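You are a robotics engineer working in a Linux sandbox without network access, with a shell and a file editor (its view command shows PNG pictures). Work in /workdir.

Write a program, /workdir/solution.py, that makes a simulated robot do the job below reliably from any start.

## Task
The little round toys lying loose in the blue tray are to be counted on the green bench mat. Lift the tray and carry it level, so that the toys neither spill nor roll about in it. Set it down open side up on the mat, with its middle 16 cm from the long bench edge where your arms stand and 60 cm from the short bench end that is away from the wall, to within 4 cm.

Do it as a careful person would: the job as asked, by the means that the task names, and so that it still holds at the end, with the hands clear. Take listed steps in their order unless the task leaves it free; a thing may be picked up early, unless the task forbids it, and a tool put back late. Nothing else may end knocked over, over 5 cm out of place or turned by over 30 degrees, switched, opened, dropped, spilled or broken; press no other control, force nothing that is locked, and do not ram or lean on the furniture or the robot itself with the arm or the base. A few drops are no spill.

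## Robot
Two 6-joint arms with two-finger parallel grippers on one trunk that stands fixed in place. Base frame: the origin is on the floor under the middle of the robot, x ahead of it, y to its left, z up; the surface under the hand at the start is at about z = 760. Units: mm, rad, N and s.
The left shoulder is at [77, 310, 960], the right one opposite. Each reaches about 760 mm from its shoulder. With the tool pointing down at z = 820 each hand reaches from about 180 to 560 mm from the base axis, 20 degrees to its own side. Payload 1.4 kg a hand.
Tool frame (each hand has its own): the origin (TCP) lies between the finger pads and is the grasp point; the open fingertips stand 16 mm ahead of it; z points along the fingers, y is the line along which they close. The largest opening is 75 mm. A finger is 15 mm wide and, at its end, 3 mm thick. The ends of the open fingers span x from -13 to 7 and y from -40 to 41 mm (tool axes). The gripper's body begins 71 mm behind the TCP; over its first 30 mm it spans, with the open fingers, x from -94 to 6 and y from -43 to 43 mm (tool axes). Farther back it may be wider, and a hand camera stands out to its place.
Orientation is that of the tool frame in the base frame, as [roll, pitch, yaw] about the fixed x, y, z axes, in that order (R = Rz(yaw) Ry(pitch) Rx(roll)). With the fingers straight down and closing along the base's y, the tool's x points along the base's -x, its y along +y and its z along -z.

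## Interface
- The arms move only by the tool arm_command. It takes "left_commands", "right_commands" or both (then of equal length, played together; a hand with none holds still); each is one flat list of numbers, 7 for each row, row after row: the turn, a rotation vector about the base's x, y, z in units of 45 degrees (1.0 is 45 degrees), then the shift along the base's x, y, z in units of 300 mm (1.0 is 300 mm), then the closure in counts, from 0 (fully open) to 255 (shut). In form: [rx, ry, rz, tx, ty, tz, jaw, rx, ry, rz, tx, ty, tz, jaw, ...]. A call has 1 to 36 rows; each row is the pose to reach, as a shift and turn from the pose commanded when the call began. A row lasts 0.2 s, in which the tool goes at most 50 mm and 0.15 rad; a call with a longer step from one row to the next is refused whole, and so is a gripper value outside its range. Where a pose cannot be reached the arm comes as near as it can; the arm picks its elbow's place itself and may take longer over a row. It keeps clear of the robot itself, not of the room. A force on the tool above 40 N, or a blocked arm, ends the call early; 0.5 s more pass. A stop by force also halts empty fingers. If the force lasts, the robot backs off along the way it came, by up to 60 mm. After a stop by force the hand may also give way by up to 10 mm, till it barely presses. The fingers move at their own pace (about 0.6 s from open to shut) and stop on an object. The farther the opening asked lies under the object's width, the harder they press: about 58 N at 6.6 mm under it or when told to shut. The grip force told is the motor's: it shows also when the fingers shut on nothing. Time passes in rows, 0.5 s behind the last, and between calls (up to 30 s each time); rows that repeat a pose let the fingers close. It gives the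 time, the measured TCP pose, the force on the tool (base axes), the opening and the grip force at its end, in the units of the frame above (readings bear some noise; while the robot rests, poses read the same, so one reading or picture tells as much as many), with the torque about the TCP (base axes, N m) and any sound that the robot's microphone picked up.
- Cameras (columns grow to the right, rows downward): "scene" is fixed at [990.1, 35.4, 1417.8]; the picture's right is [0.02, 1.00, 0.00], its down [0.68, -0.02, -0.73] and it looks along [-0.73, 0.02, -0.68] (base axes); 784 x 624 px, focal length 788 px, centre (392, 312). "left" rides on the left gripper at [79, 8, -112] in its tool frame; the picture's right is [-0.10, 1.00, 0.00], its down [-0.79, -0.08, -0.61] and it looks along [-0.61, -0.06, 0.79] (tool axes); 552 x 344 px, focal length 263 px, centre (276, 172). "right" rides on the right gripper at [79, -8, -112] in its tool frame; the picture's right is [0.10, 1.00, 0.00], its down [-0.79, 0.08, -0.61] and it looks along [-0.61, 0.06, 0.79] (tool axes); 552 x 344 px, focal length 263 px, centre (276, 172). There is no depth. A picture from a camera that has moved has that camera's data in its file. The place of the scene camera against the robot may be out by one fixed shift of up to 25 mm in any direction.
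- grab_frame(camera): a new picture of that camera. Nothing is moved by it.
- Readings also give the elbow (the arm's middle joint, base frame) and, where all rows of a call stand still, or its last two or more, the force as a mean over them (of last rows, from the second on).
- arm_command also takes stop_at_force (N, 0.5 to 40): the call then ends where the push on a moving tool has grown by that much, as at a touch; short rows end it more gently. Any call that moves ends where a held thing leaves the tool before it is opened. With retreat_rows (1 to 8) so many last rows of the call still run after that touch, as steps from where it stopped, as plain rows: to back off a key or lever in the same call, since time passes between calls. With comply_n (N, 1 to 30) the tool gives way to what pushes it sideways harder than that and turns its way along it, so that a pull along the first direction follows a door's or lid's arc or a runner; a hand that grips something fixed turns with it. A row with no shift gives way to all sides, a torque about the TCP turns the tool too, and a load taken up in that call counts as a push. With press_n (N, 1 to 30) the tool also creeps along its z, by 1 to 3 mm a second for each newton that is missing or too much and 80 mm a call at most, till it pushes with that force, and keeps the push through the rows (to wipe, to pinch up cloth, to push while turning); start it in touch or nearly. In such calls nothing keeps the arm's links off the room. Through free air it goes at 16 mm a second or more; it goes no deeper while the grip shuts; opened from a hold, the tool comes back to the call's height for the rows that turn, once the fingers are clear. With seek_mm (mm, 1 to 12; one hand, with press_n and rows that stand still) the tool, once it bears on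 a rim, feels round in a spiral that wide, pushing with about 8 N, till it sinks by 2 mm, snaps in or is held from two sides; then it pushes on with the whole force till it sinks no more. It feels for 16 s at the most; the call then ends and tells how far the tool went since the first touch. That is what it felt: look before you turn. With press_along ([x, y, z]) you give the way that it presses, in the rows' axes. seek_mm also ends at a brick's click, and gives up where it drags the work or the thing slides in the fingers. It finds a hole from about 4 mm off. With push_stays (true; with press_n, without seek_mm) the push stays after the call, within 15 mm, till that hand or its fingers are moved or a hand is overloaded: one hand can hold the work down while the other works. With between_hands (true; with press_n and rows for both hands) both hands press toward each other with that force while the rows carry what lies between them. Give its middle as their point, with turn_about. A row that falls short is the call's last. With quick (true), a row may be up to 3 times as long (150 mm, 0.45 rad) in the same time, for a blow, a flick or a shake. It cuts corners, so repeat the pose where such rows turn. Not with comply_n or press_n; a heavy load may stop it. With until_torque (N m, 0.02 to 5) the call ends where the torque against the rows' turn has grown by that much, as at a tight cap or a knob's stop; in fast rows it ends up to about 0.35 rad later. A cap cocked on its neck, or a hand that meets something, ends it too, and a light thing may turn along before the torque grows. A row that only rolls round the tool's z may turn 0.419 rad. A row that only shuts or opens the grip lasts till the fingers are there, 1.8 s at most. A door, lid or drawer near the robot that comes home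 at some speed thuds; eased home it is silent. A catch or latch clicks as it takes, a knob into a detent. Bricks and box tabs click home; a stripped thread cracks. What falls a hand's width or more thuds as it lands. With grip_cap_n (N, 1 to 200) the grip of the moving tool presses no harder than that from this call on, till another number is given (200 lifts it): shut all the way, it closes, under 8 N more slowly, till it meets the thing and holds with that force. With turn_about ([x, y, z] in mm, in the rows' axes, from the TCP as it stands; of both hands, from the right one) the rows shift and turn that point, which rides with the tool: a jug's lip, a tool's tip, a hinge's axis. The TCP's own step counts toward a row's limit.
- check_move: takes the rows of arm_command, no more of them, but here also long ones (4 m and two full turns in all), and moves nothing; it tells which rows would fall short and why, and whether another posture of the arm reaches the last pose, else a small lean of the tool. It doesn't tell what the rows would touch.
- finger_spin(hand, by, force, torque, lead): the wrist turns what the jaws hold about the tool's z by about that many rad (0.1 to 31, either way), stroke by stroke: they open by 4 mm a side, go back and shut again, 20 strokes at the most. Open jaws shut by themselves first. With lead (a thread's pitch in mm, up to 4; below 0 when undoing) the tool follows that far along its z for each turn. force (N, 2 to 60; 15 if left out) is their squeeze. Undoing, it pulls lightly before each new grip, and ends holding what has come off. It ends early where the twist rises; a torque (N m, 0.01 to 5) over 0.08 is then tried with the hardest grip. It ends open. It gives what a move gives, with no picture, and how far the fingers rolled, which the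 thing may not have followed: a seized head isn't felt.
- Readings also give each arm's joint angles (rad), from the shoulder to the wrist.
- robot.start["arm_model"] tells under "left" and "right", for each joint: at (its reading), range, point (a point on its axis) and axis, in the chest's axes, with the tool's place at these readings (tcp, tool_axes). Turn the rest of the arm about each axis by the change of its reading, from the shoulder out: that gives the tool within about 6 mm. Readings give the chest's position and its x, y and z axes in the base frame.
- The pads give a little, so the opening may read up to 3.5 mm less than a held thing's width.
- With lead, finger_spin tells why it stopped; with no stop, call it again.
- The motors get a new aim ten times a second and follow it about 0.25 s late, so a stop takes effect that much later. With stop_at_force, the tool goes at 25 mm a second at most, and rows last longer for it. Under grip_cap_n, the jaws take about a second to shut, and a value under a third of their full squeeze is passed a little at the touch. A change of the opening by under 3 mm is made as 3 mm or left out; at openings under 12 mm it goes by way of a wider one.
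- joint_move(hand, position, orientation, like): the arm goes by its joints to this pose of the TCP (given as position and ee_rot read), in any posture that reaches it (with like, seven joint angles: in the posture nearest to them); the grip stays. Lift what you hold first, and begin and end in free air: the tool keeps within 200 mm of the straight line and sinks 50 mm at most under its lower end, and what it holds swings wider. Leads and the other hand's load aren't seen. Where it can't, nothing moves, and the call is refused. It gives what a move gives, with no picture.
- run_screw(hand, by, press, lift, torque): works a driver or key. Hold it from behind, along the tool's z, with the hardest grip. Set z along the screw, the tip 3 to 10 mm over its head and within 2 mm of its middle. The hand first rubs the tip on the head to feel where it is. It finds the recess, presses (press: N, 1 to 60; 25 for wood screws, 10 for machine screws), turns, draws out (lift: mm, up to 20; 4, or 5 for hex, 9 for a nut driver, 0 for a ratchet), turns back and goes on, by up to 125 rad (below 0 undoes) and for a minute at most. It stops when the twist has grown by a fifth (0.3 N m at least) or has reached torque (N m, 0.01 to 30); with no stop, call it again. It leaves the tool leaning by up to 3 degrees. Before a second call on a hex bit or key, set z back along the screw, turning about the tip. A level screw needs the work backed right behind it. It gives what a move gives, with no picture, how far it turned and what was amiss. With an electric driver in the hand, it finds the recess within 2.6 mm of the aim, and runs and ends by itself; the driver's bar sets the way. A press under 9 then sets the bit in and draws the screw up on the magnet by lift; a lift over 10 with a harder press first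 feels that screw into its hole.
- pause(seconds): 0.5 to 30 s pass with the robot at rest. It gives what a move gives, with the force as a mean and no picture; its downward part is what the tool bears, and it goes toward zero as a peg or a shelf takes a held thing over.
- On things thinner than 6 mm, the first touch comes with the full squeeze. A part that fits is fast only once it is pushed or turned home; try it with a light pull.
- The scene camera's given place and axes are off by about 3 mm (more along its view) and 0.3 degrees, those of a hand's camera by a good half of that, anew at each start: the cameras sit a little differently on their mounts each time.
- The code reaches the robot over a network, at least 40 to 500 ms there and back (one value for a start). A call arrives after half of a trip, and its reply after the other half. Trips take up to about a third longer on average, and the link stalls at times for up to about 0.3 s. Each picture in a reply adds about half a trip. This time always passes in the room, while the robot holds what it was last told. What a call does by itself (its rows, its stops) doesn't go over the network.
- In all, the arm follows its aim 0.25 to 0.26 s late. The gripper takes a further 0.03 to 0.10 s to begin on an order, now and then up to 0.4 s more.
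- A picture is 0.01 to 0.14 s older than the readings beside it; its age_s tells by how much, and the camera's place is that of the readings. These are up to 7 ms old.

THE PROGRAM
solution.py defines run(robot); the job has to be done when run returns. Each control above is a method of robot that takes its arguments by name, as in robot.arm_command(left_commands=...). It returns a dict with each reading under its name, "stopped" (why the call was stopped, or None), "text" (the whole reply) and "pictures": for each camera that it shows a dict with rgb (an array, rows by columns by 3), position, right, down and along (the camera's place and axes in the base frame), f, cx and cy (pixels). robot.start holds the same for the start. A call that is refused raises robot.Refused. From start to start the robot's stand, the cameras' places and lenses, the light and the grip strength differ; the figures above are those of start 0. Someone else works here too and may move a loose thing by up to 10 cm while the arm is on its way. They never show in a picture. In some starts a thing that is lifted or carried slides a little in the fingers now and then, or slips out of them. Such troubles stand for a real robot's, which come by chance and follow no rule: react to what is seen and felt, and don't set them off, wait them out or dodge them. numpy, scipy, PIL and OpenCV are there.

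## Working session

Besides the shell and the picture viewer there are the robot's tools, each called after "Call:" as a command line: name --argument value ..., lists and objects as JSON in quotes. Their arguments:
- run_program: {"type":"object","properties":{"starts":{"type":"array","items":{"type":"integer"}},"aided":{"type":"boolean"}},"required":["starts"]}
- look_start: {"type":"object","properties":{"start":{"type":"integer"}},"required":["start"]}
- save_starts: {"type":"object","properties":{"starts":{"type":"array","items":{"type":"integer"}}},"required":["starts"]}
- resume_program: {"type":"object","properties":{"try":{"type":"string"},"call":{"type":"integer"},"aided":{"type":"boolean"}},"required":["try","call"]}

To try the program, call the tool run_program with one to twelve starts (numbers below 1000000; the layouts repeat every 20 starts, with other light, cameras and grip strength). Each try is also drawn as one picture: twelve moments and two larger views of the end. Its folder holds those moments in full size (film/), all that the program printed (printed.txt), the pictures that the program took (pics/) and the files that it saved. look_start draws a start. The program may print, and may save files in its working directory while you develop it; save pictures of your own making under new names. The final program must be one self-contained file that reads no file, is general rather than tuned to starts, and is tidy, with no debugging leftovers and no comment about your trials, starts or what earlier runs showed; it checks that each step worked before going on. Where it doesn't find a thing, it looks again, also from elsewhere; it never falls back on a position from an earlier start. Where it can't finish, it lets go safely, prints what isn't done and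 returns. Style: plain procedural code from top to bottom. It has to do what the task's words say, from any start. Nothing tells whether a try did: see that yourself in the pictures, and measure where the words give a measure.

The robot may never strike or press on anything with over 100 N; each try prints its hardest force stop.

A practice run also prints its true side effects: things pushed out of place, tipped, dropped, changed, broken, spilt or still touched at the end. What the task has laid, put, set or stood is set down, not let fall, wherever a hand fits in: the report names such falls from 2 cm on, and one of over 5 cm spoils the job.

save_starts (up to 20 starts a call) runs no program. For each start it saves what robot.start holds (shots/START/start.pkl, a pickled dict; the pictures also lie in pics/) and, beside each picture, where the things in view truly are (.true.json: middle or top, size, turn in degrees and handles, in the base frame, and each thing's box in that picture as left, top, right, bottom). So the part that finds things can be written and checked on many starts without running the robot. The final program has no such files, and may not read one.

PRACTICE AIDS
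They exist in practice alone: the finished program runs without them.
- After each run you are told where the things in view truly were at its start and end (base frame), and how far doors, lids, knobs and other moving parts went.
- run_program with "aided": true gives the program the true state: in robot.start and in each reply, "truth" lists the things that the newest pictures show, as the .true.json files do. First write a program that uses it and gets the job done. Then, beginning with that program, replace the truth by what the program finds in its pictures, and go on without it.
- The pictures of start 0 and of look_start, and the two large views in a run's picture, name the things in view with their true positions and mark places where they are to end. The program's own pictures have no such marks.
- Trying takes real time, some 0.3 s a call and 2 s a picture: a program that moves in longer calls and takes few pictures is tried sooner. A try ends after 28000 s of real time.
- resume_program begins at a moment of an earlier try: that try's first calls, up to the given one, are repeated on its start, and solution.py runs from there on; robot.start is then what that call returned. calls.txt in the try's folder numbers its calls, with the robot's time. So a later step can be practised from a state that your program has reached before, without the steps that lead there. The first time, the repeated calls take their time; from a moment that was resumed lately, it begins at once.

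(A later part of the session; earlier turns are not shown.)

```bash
    axes = turn(sight * roll * DEG) @ fingers_down(heading_of(sight), np.arccos(-sight[2]) - 19 * DEG)
    swing(robot, state, hand, pose(axes, station - axes @ state[hand]["camera"][:3, 3]))


# ---------------------------------------------------------------- pictures

def take_view(robot, state, camera):
    """A new picture, sorted by colour, with the camera's place as it is read."""
    picture = robot.grab_frame(camera=camera)["pictures"][camera]
    view = {"camera": camera, "eye": picture_pose(picture), "focal": picture["f"],
            "centre": np.array([picture["cx"], picture["cy"]]) - 0.5,
            "rgb": cv2.GaussianBlur(picture["rgb"].astype(np.float32), (0, 0), 0.8)}
    view["clear"] = np.ones(picture["rgb"].shape[:2], np.uint8)
    if camera == "scene":
        view["pivot"], view["effect"] = view["eye"], np.c_[np.zeros((6, 6)), np.eye(6)]
    else:
        arm = state[camera]
        view["pivot"] = view["eye"] @ inverse(arm["camera"])
        view["effect"] = kinematics(arm, read_joints(state["reply"], camera))[1]
        hidden = GRIPPER_IN_PICTURE if arm["opening"] == OPEN else cv2.convexHull(GRIPPER_IN_PICTURE)
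        cv2.fillPoly(view["clear"], [hidden.astype(np.int32)], 0)

    red, green, blue = np.moveaxis(np.log(view["rgb"] + 8), -1, 0)
    hue, strongest = blue - green, np.maximum(green, blue)
    greenish = (strongest - red > 0.4) & (np.abs(hue) < 0.13)
    if greenish.sum() > 500:
        hue = hue - np.median(hue[greenish])
    coloured = (strongest - red > 0.28) & (strongest > np.log(42))
    for name, mask in (("mat", np.abs(hue) < 0.14), ("blue", hue >= 0.14)):
        view[name] = cv2.morphologyEx((mask & coloured).astype(np.uint8), cv2.MORPH_OPEN, np.ones((3, 3)))
    view["tint"] = hue - (green - red)
    return view


def nudged_eye(view, error):
    return nudge(view["pivot"], error) @ inverse(view["pivot"]) @ view["eye"]


def true_eye(state, view):
    return nudged_eye(view, view["effect"] @ state["fit"][ERRORS[view["camera"]]])


def rays_of(view, pixels):
    rays = np.c_[(pixels - view["centre"]) / view["focal"], np.ones(len(pixels))]
    return rays / np.linalg.norm(rays, axis=1, keepdims=True)


def pixels_of(view, eye, points):
    local = transform(inverse(eye), points)
    return view["centre"] + view["focal"] * local[..., :2] / np.maximum(local[..., 2:], 1e-3)


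def spots_of(eye, rays, height):
    """Where rays meet a level plane; those that miss it end far away."""
    ways = rays @ eye[:3, :3].T
    return eye[:3, 3] + ways * (eye[2, 3] - height) / np.maximum(-ways[:, 2:], 1e-3)


def sample(image, pixels, order=0):
    return map_coordinates(image, [pixels[..., 1], pixels[..., 0]], order=order)


def border_of(mask, contrast):
    """Points along the outer borders of a mask, to a part of a pixel, with outward normals."""
    points, normals = [np.zeros((0, 2))], [np.zeros((0, 2))]
    for contour in cv2.findContours(mask, cv2.RETR_EXTERNAL, cv2.CHAIN_APPROX_NONE)[0]:
        if len(contour) > 60:
            contour = contour[:, 0].astype(float)
            along = np.roll(contour, -4, axis=0) - np.roll(contour, 4, axis=0)
            along /= np.linalg.norm(along, axis=1, keepdims=True) + 1e-9
            points.append(contour[::2])
            normals.append(np.c_[-along[:, 1], along[:, 0]][::2])
    points, normals = np.vstack(points), np.vstack(normals)
    inside = np.all((points > 5) & (points < np.array(mask.shape[::-1]) - 6), axis=1)
    points, normals = points[inside], normals[inside]
    steps = np.arange(-3.5, 4.6, 0.5)
    profile = sample(contrast, points[:, None] + normals[:, None] * steps[:, None], order=1)
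    inner, outer = profile[:, :3].mean(1, keepdims=True), profile[:, -3:].mean(1, keepdims=True)
    covered = np.clip((profile - outer) / (inner - outer + 1e-6), 0, 1).sum(1, keepdims=True)
    return points + normals * (steps[0] + 0.5 * covered - 0.25), normals


def tray_rays(view, eye):
    """Rays to the points where the largest blue thing on the mat borders on it."""
    points, normals = border_of(view["blue"], view["rgb"][..., 2] - view["rgb"][..., 1])
    _, labels, stats, centres = cv2.connectedComponentsWithStats(view["blue"])
    spots = spots_of(eye, rays_of(view, centres), BENCH_Z + RIM[3] / 2)
    parts = sample(labels, points - 3 * normals)
    keep = (parts > 0) & (stats[parts, 4] > 150) & (np.linalg.norm(spots[parts, :2], axis=1) < 1100)
    keep &= (sample(view["mat"], points + 4 * normals) > 0) & (sample(view["mat"], points + 6 * normals) > 0)
    if keep.any():
        main = np.bincount(parts[keep]).argmax()
        keep &= np.linalg.norm(spots[parts] - spots[main], axis=1) < RIM[0]
    return rays_of(view, points[keep])


def outline_misfit(view, rays, tray):
    """How many pixels the rays pass outside the tray, given in the camera's frame."""
    corners = transform(tray, TRAY_SHAPE)
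    upright = corners @ tray[:3, :3]
    hull = cv2.convexHull((upright[:, :2] / -upright[:, 2:]).astype(np.float32), returnPoints=False)
    corners = corners[hull[:, 0]]
    normals = np.cross(corners, np.roll(corners, -1, axis=0))
    normals /= np.linalg.norm(normals, axis=1, keepdims=True) + 1e-9
    normals *= -np.sign(normals @ corners.mean(0))[:, None]
    return view["focal"] * (rays @ normals.T).max(1)


def fit_outline(view, rays, guess, pivot, spread):
    """Move a guess of the tray about a pivot till it fits the rays; all in the camera's frame.

    Gives the tray, the cost of the fit and the mask of the rays that it explains.
    """
    spread, from_pivot = np.array(spread), inverse(pivot) @ guess

    def tray_at(x):
        return pivot @ nudge(np.eye(4), x * spread) @ from_pivot

    def residuals(x, scale):
        misfit = outline_misfit(view, rays, tray_at(x)) / scale
        return np.r_[np.sign(misfit) * np.sqrt(np.log1p(misfit ** 2)), x * min(1.0, 1.5 / scale)]

    x = np.zeros(6)
    for scale in (10.0, 2.5, 0.7):
        result = least_squares(residuals, x, args=(scale,), max_nfev=25, ftol=1e-4)
        x = result.x
    return tray_at(x), result.cost, np.abs(outline_misfit(view, rays, tray_at(x))) < 1.5


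def sight_tray(state, view):
    """The standing tray in the camera's frame with the weights of that sight, or None."""
    eye = true_eye(state, view)
    rays = tray_rays(view, eye)
    if len(rays) < 50:
        return None
    spots = spots_of(eye, rays, BENCH_Z + RIM[3] * 0.7)
    (x, y), _, angle = cv2.minAreaRect(spots[:, :2].astype(np.float32))
    guesses = [level_pose(x, y, (angle + extra) * DEG, BENCH_Z) for extra in (0, 90)]
    if tray_pose(state) is not None:
        guesses.append(tray_pose(state))
    spread = [3 * DEG, 3 * DEG, 30 * DEG, 80, 80, 15]
    fits = [fit_outline(view, rays, guess, guess, spread) for guess in inverse(eye) @ np.array(guesses)]
    tray, _, explained = min(fits, key=lambda fit: fit[1])
    if explained.mean() < 0.7:
        return None
    rays = rays[explained]
    steps = np.diag([1e-4] * 3 + [1e-2] * 3)
    slopes = np.array([(outline_misfit(view, rays, nudge(tray, step))
                        - outline_misfit(view, rays, tray)) / step.sum() for step in steps]).T
    # Neighbouring points share their errors: together they count as 25, each good to 0.35 px.
    weights = np.linalg.qr(slopes, mode="r") * np.sqrt(25 / len(rays)) / 0.35
    return {"tray": tray, "weights": weights}


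def sight_edges(state, view):
    """Straight borders with no mat beyond them, longest first: outward heading, offset, end rays."""
    eye = true_eye(state, view)
    points, normals = border_of(view["mat"], view["rgb"][..., 1] - view["rgb"][..., 0])
    rays = rays_of(view, points)
    keep = (sample(view["clear"], points) > 0) & (sample(view["blue"], points + 4 * normals) == 0)
    keep &= np.linalg.norm(spots_of(eye, rays, BENCH_Z) - eye[:3, 3], axis=1) < 1400
    for height in np.linspace(*PLATE[:, 2], 4):
        keep &= plate_distance(spots_of(eye, rays, height)) > 35
    rays = rays[keep]
    mat = rays_of(view, np.argwhere((view["mat"] & view["clear"])[::4, ::4])[:, ::-1] * 4.0)
    mat = mat[np.linalg.norm(spots_of(eye, mat, BENCH_Z) - eye[:3, 3], axis=1) < 1400]
    chance, edges = np.random.default_rng(0), []
    while len(rays) >= 25 and len(mat) >= 100 and len(edges) < 3:
        planes = np.cross(*rays[chance.integers(len(rays), size=(2, 1500))])
        planes = planes[np.linalg.norm(planes, axis=1) > 0.03]
        planes /= np.linalg.norm(planes, axis=1, keepdims=True)
        near = np.abs(planes @ rays.T) * view["focal"] < 0.8
        if not len(planes) or near.sum(1).max() < 25:
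            break
        line = rays[near[near.sum(1).argmax()]]
        _, along, plane = np.linalg.svd(line, full_matrices=False)[2]
        plane = plane * -np.sign(plane @ mat.mean(0))
        rays = rays[np.abs(rays @ plane) * view["focal"] > 2.5]
        if np.mean(mat @ plane * view["focal"] > 4) < 0.02:
            ends = line[np.argsort(line @ along)[[len(line) // 8, -len(line) // 8]]]
            ends = ends - np.outer(ends @ plane, plane)
            heading = heading_of(eye[:3, :3] @ plane)
            edges.append((heading, spots_of(eye, ends, BENCH_Z)[0] @ direction(heading), ends))
    return edges


def sight_toys(state, view, tray):
    """Points in the tray's frame that toys cover."""
    grid = rectangle_grid(RIM[0] - 14, RIM[1] - 14, 3, TOY_HEIGHT)
    pixels = pixels_of(view, true_eye(state, view), transform(tray, grid))
    tint, blue = sample(view["tint"], pixels), sample(view["blue"], pixels) > 0
    if not blue.any():
        return np.zeros((0, 3))
    other = (np.abs(tint - np.median(tint[blue])) > 0.3) & (blue | (sample(view["mat"], pixels) > 0))
    return grid[cv2.morphologyEx(other.astype(np.uint8), cv2.MORPH_OPEN, np.ones((4, 4))) > 0]


# ---------------------------------------------------------------- the fit

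def tray_pose(state):
    """Where the tray was last seen standing."""
    if len(state["fit"]) == BENCH.stop:
        return None
    return level_pose(*state["fit"][-3:], state["fit"][BENCH][3])


def goal_point(state):
    heading, edge, end, top = state["fit"][BENCH]
    return ((edge - FROM_EDGE) * direction(heading)
            + (end - FROM_END) * direction(heading + np.pi / 2) + [0, 0, top])


def sight_misfit(sight, values):
    """Weighted misfit of one picture for a camera error, a bench and a spot of the tray."""
    eye = nudged_eye(sight, values[:6])
    heading, edge, end, top = values[6:10]
    # The readings of a fingertip's position are good to some millimetres.
    parts = [values[3:6] / (100.0 if sight["camera"] == "scene" else 12.0)]
    if "tray" in sight:
        tray = inverse(eye) @ level_pose(*values[10:], top)
        if tray[:3, 0] @ sight["tray"][:3, 0] < 0:
            tray = tray @ level_pose(0, 0, np.pi, 0)
        parts.append(sight["weights"] @ offset(sight["tray"], tray))
    for name, outward, reach in (("edge", heading, edge), ("end", heading + np.pi / 2, end)):
        if name in sight:
            plane = np.cross(reach * direction(outward) + [0, 0, top] - eye[:3, 3],
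                             direction(outward + np.pi / 2))
            plane = plane @ eye[:3, :3] / np.linalg.norm(plane)
            parts.append(sight[name] @ plane * sight["focal"] / 0.3)
    return np.concatenate(parts)


def adjust(sights, fit):
    """Fit camera errors, bench and tray spots to all sights. Gives the fit and its chi-square."""
    expected = np.r_[np.zeros(BENCH.start), fit[BENCH][:3], BENCH_Z, fit[BENCH.stop:]]
    spread = np.r_[HAND_SPREAD, HAND_SPREAD, SCENE_SPREAD, 1.0, 1e3, 1e3, 2.0,
                   np.full(len(fit) - BENCH.stop, 1e3)]
    steps = np.diag([1e-5] * 3 + [1e-2] * 3 + [1e-5, 1e-2, 1e-2, 1e-2, 1e-2, 1e-2, 1e-5])
    for _ in range(6):
        normal, gradient = np.diag(spread ** -2.0), (fit - expected) / spread ** 2
        cost = gradient @ (fit - expected)
        for sight in sights:
            pick = np.zeros((13, len(fit)))
            pick[:6, ERRORS[sight["camera"]]] = sight["effect"]
            pick[6:10, BENCH] = np.eye(4)
            if "tray" in sight:
                pick[10:, sight["spot"]:sight["spot"] + 3] = np.eye(3)
            values = pick @ fit
            misfit = sight_misfit(sight, values)
            slopes = np.array([(sight_misfit(sight, values + step) - misfit) / step.sum()
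                               for step in steps]).T
            jitter = slopes[:, :6] * PICTURE_SPREAD
            weight = np.linalg.inv(np.eye(len(misfit)) + jitter @ jitter.T)
            slopes = slopes @ pick
            normal = normal + slopes.T @ weight @ slopes
            gradient = gradient + slopes.T @ weight @ misfit
            cost += misfit @ weight @ misfit
        step = np.linalg.solve(normal, gradient)
        fit = fit - step
        if step @ gradient < 0.5:
            break
    return fit, cost


def times_seen(state, name, camera=None):
    return sum(name in sight and camera in (None, sight["camera"]) for sight in state["sights"])


def name_edges(state, edges):
    """Pick the long edge, which faces the robot, and the free end, which lies to its right."""
    named = {}
    for heading, reach, rays in reversed(edges):
        off = wrapped(heading - state["fit"][BENCH][0])
        if not times_seen(state, "edge"):
            if reach < 0:
                named["edge"] = (heading, reach, rays)
        elif abs(off) < 12 * DEG and reach < 60:
            named["edge"] = (heading, reach, rays)
        elif abs(off - np.pi / 2) < 12 * DEG and reach > 0:
            named["end"] = (heading, reach, rays)
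    return named


def look(robot, state, camera, afresh=False):
    """Take a picture and add to the fit as much of it as agrees with the others.

    A tray that does not agree with its last spot has been moved and gets a new
    one; with afresh it always does. The view tells whether it shows the tray.
    """
    view = take_view(robot, state, camera)
    state["views"].append(view)
    tray, edges = sight_tray(state, view), name_edges(state, sight_edges(state, view))
    spots = [None]
    if tray:
        spots = ["new", None] if afresh or tray_pose(state) is None else ["last", "new", None]
    readings = [(spot, edges) for spot in spots if spot] + [(spot, {}) for spot in spots if spot and edges]
    for spot, lines in readings + [(None, edges)] * bool(edges):
        fit = state["fit"].copy()
        sight = {key: view[key] for key in ("camera", "eye", "pivot", "effect", "focal")}
        if spot == "new":
            seen = true_eye(state, view) @ tray["tray"]
            fit = np.r_[fit, seen[:2, 3], heading_of(seen[:, 0])]
        if spot:
            sight.update(tray, spot=len(fit) - 3)
        sight.update({name: line[2] for name, line in lines.items()})
        if "edge" in lines and not times_seen(state, "edge"):
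            fit[BENCH][:2] = lines["edge"][:2]
        if "end" in lines and not times_seen(state, "end"):
            fit[BENCH][2] = lines["end"][1]
        fit, cost = adjust(state["sights"] + [sight], fit)
        if cost < state["cost"] + 45:
            state.update(fit=fit, cost=cost, sights=state["sights"] + [sight])
            view["shows_tray"] = spot is not None
            return view
    view["shows_tray"] = False
    return view


# ---------------------------------------------------------------- looking round

def find_tray(robot, state):
    """See where the tray stands now, searching the bench with the hands if need be."""
    if look(robot, state, "scene")["shows_tray"]:
        return
    targets = [(560, 150), (420, -150), (650, 350), (650, -100), (330, 0)]
    if tray_pose(state) is not None:
        targets.insert(0, tray_pose(state)[:2, 3])
    for target in targets:
        for hand in ("left", "right"):
            aim_camera(robot, state, hand, STATIONS[hand][0][0], [*target, BENCH_Z])
            if look(robot, state, hand)["shows_tray"]:
                return
    raise CannotFinish("the tray was not found")


def calibrate(robot, state):
    """Look at the tray and the long edge from several sides with each hand."""
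    for hand in ("right", "left"):
        stations = STATIONS[hand] + [(np.add(place, [30, 0, -40]), 20 - roll) for place, roll in STATIONS[hand]]
        for station, roll in stations:
            aim_camera(robot, state, hand, station, raised(tray_pose(state), 25)[:3, 3], roll)
            look(robot, state, hand)
            if times_seen(state, "tray", hand) >= 3 and times_seen(state, "edge", hand) >= 2:
                break
        if times_seen(state, "tray", hand) < 2 or not times_seen(state, "edge", hand):
            raise CannotFinish(f"the {hand} hand's camera did not see the tray and the bench's edge")


def find_end(robot, state):
    """Look for the bench's free end with the right hand, which keeps close to its own foot."""
    along = state["fit"][BENCH][0] + np.pi / 2
    between = pose(fingers_down(-40 * DEG, 10 * DEG), [210, -380, 1010])
    swing(robot, state, "right", between)
    for place, off, lean in (((100, -460, 1000), 10, 8), ((50, -475, 935), -5, 5), ((40, -470, 1000), -15, 5),
                             ((60, -470, 1010), 0, 22), ((60, -470, 1010), 20, 35)):
        swing(robot, state, "right", pose(fingers_down(along + off * DEG, lean * DEG), place))
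        look(robot, state, "right")
        if times_seen(state, "end") >= 3:
            break
    swing(robot, state, "right", between)
    if times_seen(state, "end") < 2:
        raise CannotFinish("the free end of the bench was not found")


def map_room(robot, state):
    """Look over the place and note for each cell of the bench how far the bare mat reaches."""
    goal = goal_point(state)
    away = direction(heading_of(goal - WATCH_STATION))
    for along in (-85, 75):
        aim_camera(robot, state, "right", WATCH_STATION, goal + along * away)
        look(robot, state, "right")
    cells = np.stack([*np.meshgrid(MAP_X, MAP_Y, indexing="ij"), np.full((len(MAP_X), len(MAP_Y)), goal[2])], axis=-1)
    bare = np.zeros(cells.shape[:2], bool)
    for age, view in zip(range(len(state["views"]), 0, -1), state["views"]):
        if view["camera"] != "scene":
            pixels = pixels_of(view, true_eye(state, view), cells)
            bare |= sample(view["mat"] & view["clear"], pixels) > 0
            if age <= 2:
                other = view["clear"] & (cv2.dilate(view["blue"], np.ones((7, 7))) == 0) & (view["mat"] == 0)
                bare &= sample(other, pixels) == 0
    under_tray = np.abs(transform(inverse(tray_pose(state)), cells)[..., :2]) < np.array(RIM[:2]) / 2 + 8
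    bare |= under_tray.all(axis=-1)
    specks = cv2.connectedComponentsWithStats((~bare).astype(np.uint8))
    bare |= specks[2][specks[1], 4] < 6
    bare &= plate_distance(cells + [0, 0, RIM[3]]) > 0
    state["room"] = CELL * (cv2.distanceTransform(bare.astype(np.uint8), cv2.DIST_L2, 5) - 0.5)


def room_at(state, points):
    """Distance from these points to the nearest thing on the mat, or to its border."""
    return sample(state["room"], (points[..., 1::-1] - [MAP_Y[0], MAP_X[0]]) / CELL, order=1)


# ---------------------------------------------------------------- planning

def free_places(state):
    """For each heading, the best pose of the tray near the goal, as (cost, pose)."""
    goal, tray = goal_point(state), tray_pose(state)
    shifts = rectangle_grid(48, 48, 4, 0).reshape(-1, 3)
    shifts = shifts[np.linalg.norm(shifts, axis=1) <= 24]
    places = []
    for change in np.arange(-120, 121, 4) * DEG:
        place = level_pose(*goal[:2], heading_of(tray[:, 0]) + change, goal[2])
        room = room_at(state, transform(place, TRAY_AREA) + shifts[:, None]).min(axis=1)
        costs = (shifts ** 2).sum(1) / 10 ** 2 + (np.maximum(0, 22 - room) / 6) ** 2 + (change / (35 * DEG)) ** 2
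        best = np.where(room > 3, costs, np.inf).argmin()
        if room[best] > 3:
            places.append((costs[best], nudge(place, np.r_[0, 0, 0, shifts[best]])))
    return sorted(places, key=lambda place: place[0])


def possible_grips(state, toys):
    """Pinches of a wall that keep off the toys, as (cost, the tool's pose in the tray's frame)."""
    tray, grips = tray_pose(state), []
    for side in range(4):
        inward, along = direction(side * np.pi / 2), direction((side + 1) * np.pi / 2)
        middle = -inward * (RIM[side % 2] - WALL) / 2 + [0, 0, GRIP_HEIGHT]
        for way in (1, -1):
            for lean in (-10, 0, 10, 20, 30):
                axes = fingers_down(heading_of(way * along), lean * DEG)
                options = []
                for slide in (0, -10, 10, -20, 20, -35, 35):
                    point = middle + slide * along
                    apart = (toys - point - axes @ [-3, 0, FINGERTIP / 2]) @ np.c_[inward, along]
                    gaps = np.linalg.norm(np.maximum(0, np.abs(apart) - [NARROW / 2 + 4, 12]), axis=1)
                    gap = gaps.min(initial=100)
                    outside = room_at(state, transform(tray, point - 25 * inward)[None])[0]
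                    cost = (slide / 20) ** 2 + (max(0, 6 - gap) / 2) ** 2 + 4 * (outside < 5)
                    options.append((cost + (lean / 25) ** 2 + 3 * (side % 2 == 0), pose(axes, point)))
                grips.append(min(options, key=lambda option: option[0]))
    return grips


def reach_cost(state, tool, joints=None):
    """How awkward a pose is for the left arm (inf if it won't do), and the joints that reach it."""
    joints, miss = solve_joints(state, "left", tool, joints)
    limits = state["left"]["limits"]
    margins = np.minimum(joints - limits[0] - [0, 0, 0.2, 0, 0, 0], limits[1] - joints)
    spheres = plate_distance(transform(tool, HAND_SPHERES[:, :3])) - HAND_SPHERES[:, 3]
    if miss > 1 or margins.min() < 0.07 or spheres.min() < 0:
        return np.inf, joints
    return (np.maximum(0, 0.25 - margins) ** 2).sum() / 0.12 ** 2, joints


def choose_place(state, grip, places):
    """The best of these places to which the arm can take the tray in this grip, as (cost, pose)."""
    tray = tray_pose(state)
    pick_cost, joints = reach_cost(state, tray @ grip, state["left"]["at"])
    pick_cost = max(pick_cost, reach_cost(state, raised(tray @ grip, LIFT + 10), joints)[0])
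    best = (np.inf, None)
    for cost, place in places:
        if pick_cost + cost >= best[0]:
            break
        worst, reached = 0.0, joints
        for share, height in ((0.5, LIFT), (1, LIFT), (1, 0)):
            if worst < np.inf:
                on_way = raised(nudge(tray, share * offset(tray, place)), height)
                awkward, reached = reach_cost(state, on_way @ grip, reached)
                worst = max(worst, awkward)
        best = min(best, (pick_cost + cost + worst, place), key=lambda option: option[0])
    return best


def plan_carry(state, toys):
    """Choose a grip and a place: at the goal if one grip will do, else part of the way there."""
    tray, places = tray_pose(state), free_places(state)
    if not places:
        raise CannotFinish("there is no room for the tray at its place")
    stages = [(0.0, nudge(tray, share * offset(tray, places[0][1]))) for share in (0.7, 0.5, 0.3)]
    stages = [stage for stage in stages if room_at(state, transform(stage[1], TRAY_AREA)).min() > 3]
    for options in (places, stages):
        best = (np.inf, None, None)
        for grip_cost, grip in sorted(possible_grips(state, toys), key=lambda grip: grip[0]):
            if grip_cost < best[0]:
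                cost, place = choose_place(state, grip, options)
                best = min(best, (grip_cost + cost, grip, place), key=lambda option: option[0])
        if best[0] < np.inf:
            return best[1:]
    raise CannotFinish("the left hand cannot reach a wall of the tray")


# ---------------------------------------------------------------- the job

def follow_tray(robot, state):
    """Look at the tray with the left hand. False if it is not seen or has been moved."""
    before = tray_pose(state)
    if not look(robot, state, "left", afresh=True)["shows_tray"]:
        return False
    state["fit"][-1] = heading_of(before[:, 0]) + wrapped(state["fit"][-1] - heading_of(before[:, 0]), np.pi)
    change = offset(before, tray_pose(state))
    return np.linalg.norm(change[3:]) < 12 and abs(change[2]) < 4 * DEG


def tray_in_hand(robot, state, expected, spread):
    """The tray in the left tool's frame as the hand's camera sees it, or None."""
    view = take_view(robot, state, "left")
    rays = tray_rays(view, true_eye(state, view))
    if len(rays) < 40:
        return None
    tool = inverse(state["left"]["camera"])
    tray, _, explained = fit_outline(view, rays, tool @ expected, tool, spread)
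    return inverse(tool) @ tray if explained.mean() > 0.6 else None


def take_hold(robot, state, grip):
    """Pinch the tray's wall. Gives the tray in the tool's frame, or None if that did not work."""
    arm = state["left"]
    backward = np.r_[0, 0, 0, -80 * direction(heading_of(-(tray_pose(state) @ grip)[:, 0]))]
    swing(robot, state, "left", nudge(raised(tray_pose(state) @ grip, 110), backward))
    if not follow_tray(robot, state):
        return None
    glide(robot, state, raised(tray_pose(state) @ grip, 62), speed=90)
    if not follow_tray(robot, state):
        return None
    arm["opening"] = NARROW
    glide(robot, state, raised(tray_pose(state) @ grip, 45))
    if not follow_tray(robot, state):
        return None
    for height in (45, 20, 0):
        target = raised(tray_pose(state) @ grip, height)
        for _ in range(3):
            if not glide(robot, state, target, speed=30):
                return None
            miss = (inverse(target) @ true_tool(state, "left"))[:3, 3]
            if abs(miss[1]) < 2 and np.linalg.norm(miss) < 4:
                break
        if np.linalg.norm(miss) > 8:
            return None
    spread = [0.5 * DEG, 0.5 * DEG, 3 * DEG, 10, 10, 3]
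    seen = tray_in_hand(robot, state, inverse(true_tool(state, "left")) @ tray_pose(state), spread)
    if seen is None or np.linalg.norm((seen @ grip)[:3, 3]) > 12:
        return None
    if not WALL / 2 < set_fingers(robot, state, 0.0) < WALL + 3:
        return None
    return tray_in_hand(robot, state, seen, spread)


def still_held(state):
    return state["reply"]["left_finger_gap"] > WALL / 2


def carry(robot, state, held, place):
    """Lift the tray, carry it level and set it down, early if the grip gets poor."""
    slip_spread = [0.3 * DEG, 6 * DEG, 0.3 * DEG, 8, 0.5, 8]
    tray = true_tool(state, "left") @ held
    start = level_pose(*tray[:2, 3], heading_of(tray[:, 0]), place[2, 3])
    way = offset(start, place)
    legs = 1 + int(max(np.linalg.norm(way[3:]) / 50, abs(way[2]) / (10 * DEG)))
    route = [(start, 4), (start, 18)] + [(nudge(start, way * k / legs), LIFT) for k in range(legs + 1)]
    for spot, height in route:
        arrived = glide(robot, state, raised(spot, height) @ inverse(held))
        if not still_held(state):
            print("The tray slipped out of the fingers.")
            return
        seen = tray_in_hand(robot, state, held, slip_spread)
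        held = held if seen is None else seen
        bite = RIM[3] - inverse(held)[2, 3]
        if not arrived or (bite < 6 and room_at(state, transform(spot, TRAY_AREA)).min() > 3):
            print("The carry is broken off for a new grip.")
            break
    for height in (20, 7):
        glide(robot, state, raised(spot, height) @ inverse(held), speed=30)
        seen = tray_in_hand(robot, state, held, slip_spread) if still_held(state) else None
        held = held if seen is None else seen
    for depth in (4, 9, 14):
        glide(robot, state, raised(spot, -depth) @ inverse(held), speed=15, learn=False)
        if not still_held(state) or (true_tool(state, "left") @ held)[2, 3] < spot[2, 3] + 1.5:
            break


def let_go(robot, state):
    """Open the left hand a little and draw it straight up, clear of the tray."""
    arm = state["left"]
    if arm["opening"] < NARROW:
        set_fingers(robot, state, NARROW)
    arm["trim"] = np.zeros(6)
    tool = true_tool(state, "left")
    if tool[2, 3] < BENCH_Z + 120:
        glide(robot, state, raised(tool, BENCH_Z + 130 - tool[2, 3]), speed=60, learn=False)
    set_fingers(robot, state, OPEN)


def look_at_tray(robot, state):
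    """Draw the left hand back to where it sees the tray; gives the toys in it."""
    for attempt in range(3):
        tray = tray_pose(state)
        station = tray[:3, 3] + [0, 0, 310] - 240 * direction(heading_of(tray[:3, 3] - [0, 380, 0]))
        aim_camera(robot, state, "left", station, raised(tray, 25)[:3, 3], 20 * attempt)
        view = look(robot, state, "left")
        if view["shows_tray"]:
            return sight_toys(state, view, tray_pose(state))
        find_tray(robot, state)
    raise CannotFinish("the left hand's camera did not see the tray")


def place_tray(robot, state):
    find_tray(robot, state)
    calibrate(robot, state)
    find_end(robot, state)
    for attempt in range(ATTEMPTS + 1):
        toys = look_at_tray(robot, state)
        miss = np.linalg.norm((tray_pose(state)[:3, 3] - goal_point(state))[:2])
        if miss < GOOD_ENOUGH:
            print(f"Done: the tray stands {miss:.0f} mm from its place and the hands are clear.")
            return
        if attempt == ATTEMPTS:
            raise CannotFinish(f"the tray is still {miss:.0f} mm from its place")
        map_room(robot, state)
        grip, place = plan_carry(state, toys)
        held = take_hold(robot, state, grip)
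        if held is not None:
            carry(robot, state, held, place)
            left_at = true_tool(state, "left") @ held
            state["fit"] = np.r_[state["fit"], left_at[:2, 3], heading_of(left_at[:, 0])]
        let_go(robot, state)


def run(robot):
    state = {hand: new_arm(robot.start, hand) for hand in ("left", "right")}
    state.update(reply=robot.start, views=[], sights=[], cost=0.0,
                 fit=np.r_[np.zeros(BENCH.stop - 1), BENCH_Z])
    try:
        place_tray(robot, state)
    except (CannotFinish, robot.Refused) as reason:
        let_go(robot, state)
        print(f"Not done: the tray has not been set down at its place, because {reason}.")
E
cat > my/dbg.py <<'E'


# ---- development wrapper
import pickle as _pk, time as _tm, traceback as _tb
_run=run
def run(robot):
    np.set_printoptions(precision=1,suppress=True,linewidth=200)
    LOG=[('start',None,robot.start)];OUT=open('dbg.txt','w');G=globals()
    def P(*a): print(*a,file=OUT,flush=True)
    def tr(r):
        return ' '.join(f"{'T' if 'tray' in t['name'] else 'b'}{t['centre']}"+(f"y{t['yaw']} tilt{t['tilt']} {t['foot_top_z']}" if 'tray' in t['name'] else '') for t in r.get('truth') or [] if 'tray' in t['name'] or 'toy' in t['name']).replace('.0','')
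    class R:
        start=robot.start;Refused=robot.Refused
        def arm_command(s,**k):
            r=robot.arm_command(**k);LOG.append(('arm',k,dict(r)))
            ex=[l for l in r['text'].split('\n') if not l.startswith(('left_','right_','chest','time','left joints','right joints'))]
            if ex or r['stopped']: P('  !!',r['time'],r['stopped'],ex)
            return r
        def grab_frame(s,**k):
            r=robot.grab_frame(**k);LOG.append(('grab',k,dict(r)));return r
        def __getattr__(s,n): return getattr(robot,n)
    def wrap(name,after):
        f=G[name]
        def g(*a,**k):
            t=_tm.process_time();r=f(*a,**k);after(r,_tm.process_time()-t,*a,**k);return r
        G[name]=g
    def fp(T): return None if T is None else np.r_[T[:3,3],np.degrees([heading_of(T[:,0]),tilt_of(T)])]
    last=[0,0]
    def a_look(v,t,robot,s,cam,afresh=False):
        new=len(s['sights'])>last[1];x=s['sights'][-1] if new else {}
        P(len(LOG)-1,'look',cam,[k for k in('tray','edge','end') if k in x],x.get('spot'),'dcost %.1f'%(s['cost']-last[0]),'tray',fp(tray_pose(s)),'goal',goal_point(s),'h%.1f'%np.degrees(s['fit'][36]),'cpu%.1f'%t,tr(LOG[-1][2]));last[:]=s['cost'],len(s['sights'])
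    wrap('look',a_look)
    def a_glide(ok,t,robot,s,target,**k):
        e=offset(target,true_tool(s,'left'))
        P(len(LOG)-1,'glide t%.1f'%s['reply']['time'],ok,target[:3,3],'err',np.degrees(e[:3]),e[3:],'trim',np.degrees(s['left']['trim']),'gap',s['reply']['left_finger_gap'],'F',s['reply']['left_force'])
    wrap('glide',a_glide)
    def a_hand(r,t,robot,s,exp,sp):
        e=None if r is None else offset(np.eye(4),r@inverse(exp))
        P(len(LOG)-1,'  inhand',None if r is None else (np.degrees(e[:3]),e[3:],fp(true_tool(s,'left')@r)),tr(LOG[-1][2]))
    wrap('tray_in_hand',a_hand)
    def a_plan(r,t,s,toys):
        g=tray_pose(s)@r[0]
        P('plan cpu%.1f'%t,'grip',r[0][:3,3],'head %.0f lean %.0f'%(np.degrees(heading_of(-g[:,0])),np.degrees(np.arcsin(-g[2,0]))),'place',fp(r[1]),'shift',r[1][:3,3]-goal_point(s),'room %.0f'%room_at(s,transform(r[1],TRAY_AREA)).min(),'toycells',len(toys))
        im=cv2.applyColorMap((s['room']*4).clip(0,255).astype(np.uint8),cv2.COLORMAP_VIRIDIS);im[s['room']<=0]=0
        for T,c in((r[1],(0,0,255)),(tray_pose(s),(255,255,255))):
            for p in transform(T,TRAY_AREA[:20]): im[int(p[0]/CELL),int((p[1]+600)/CELL)]=c
        for p in transform(tray_pose(s),toys): im[int(p[0]/CELL),int((p[1]+600)/CELL)]=(255,0,255)
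        cv2.imwrite('room%d.png'%len(LOG),cv2.resize(im[::-1,::-1],None,fx=3,fy=3,interpolation=0))
    wrap('plan_carry',a_plan)
    try: _run(R())
    except Exception: P(_tb.format_exc());raise
    finally: _pk.dump(LOG,open('log.pkl','wb'))
E
cat my/core.py my/dbg.py > solution.py; python3 -c "import solution"
```

```text
(no output)
```

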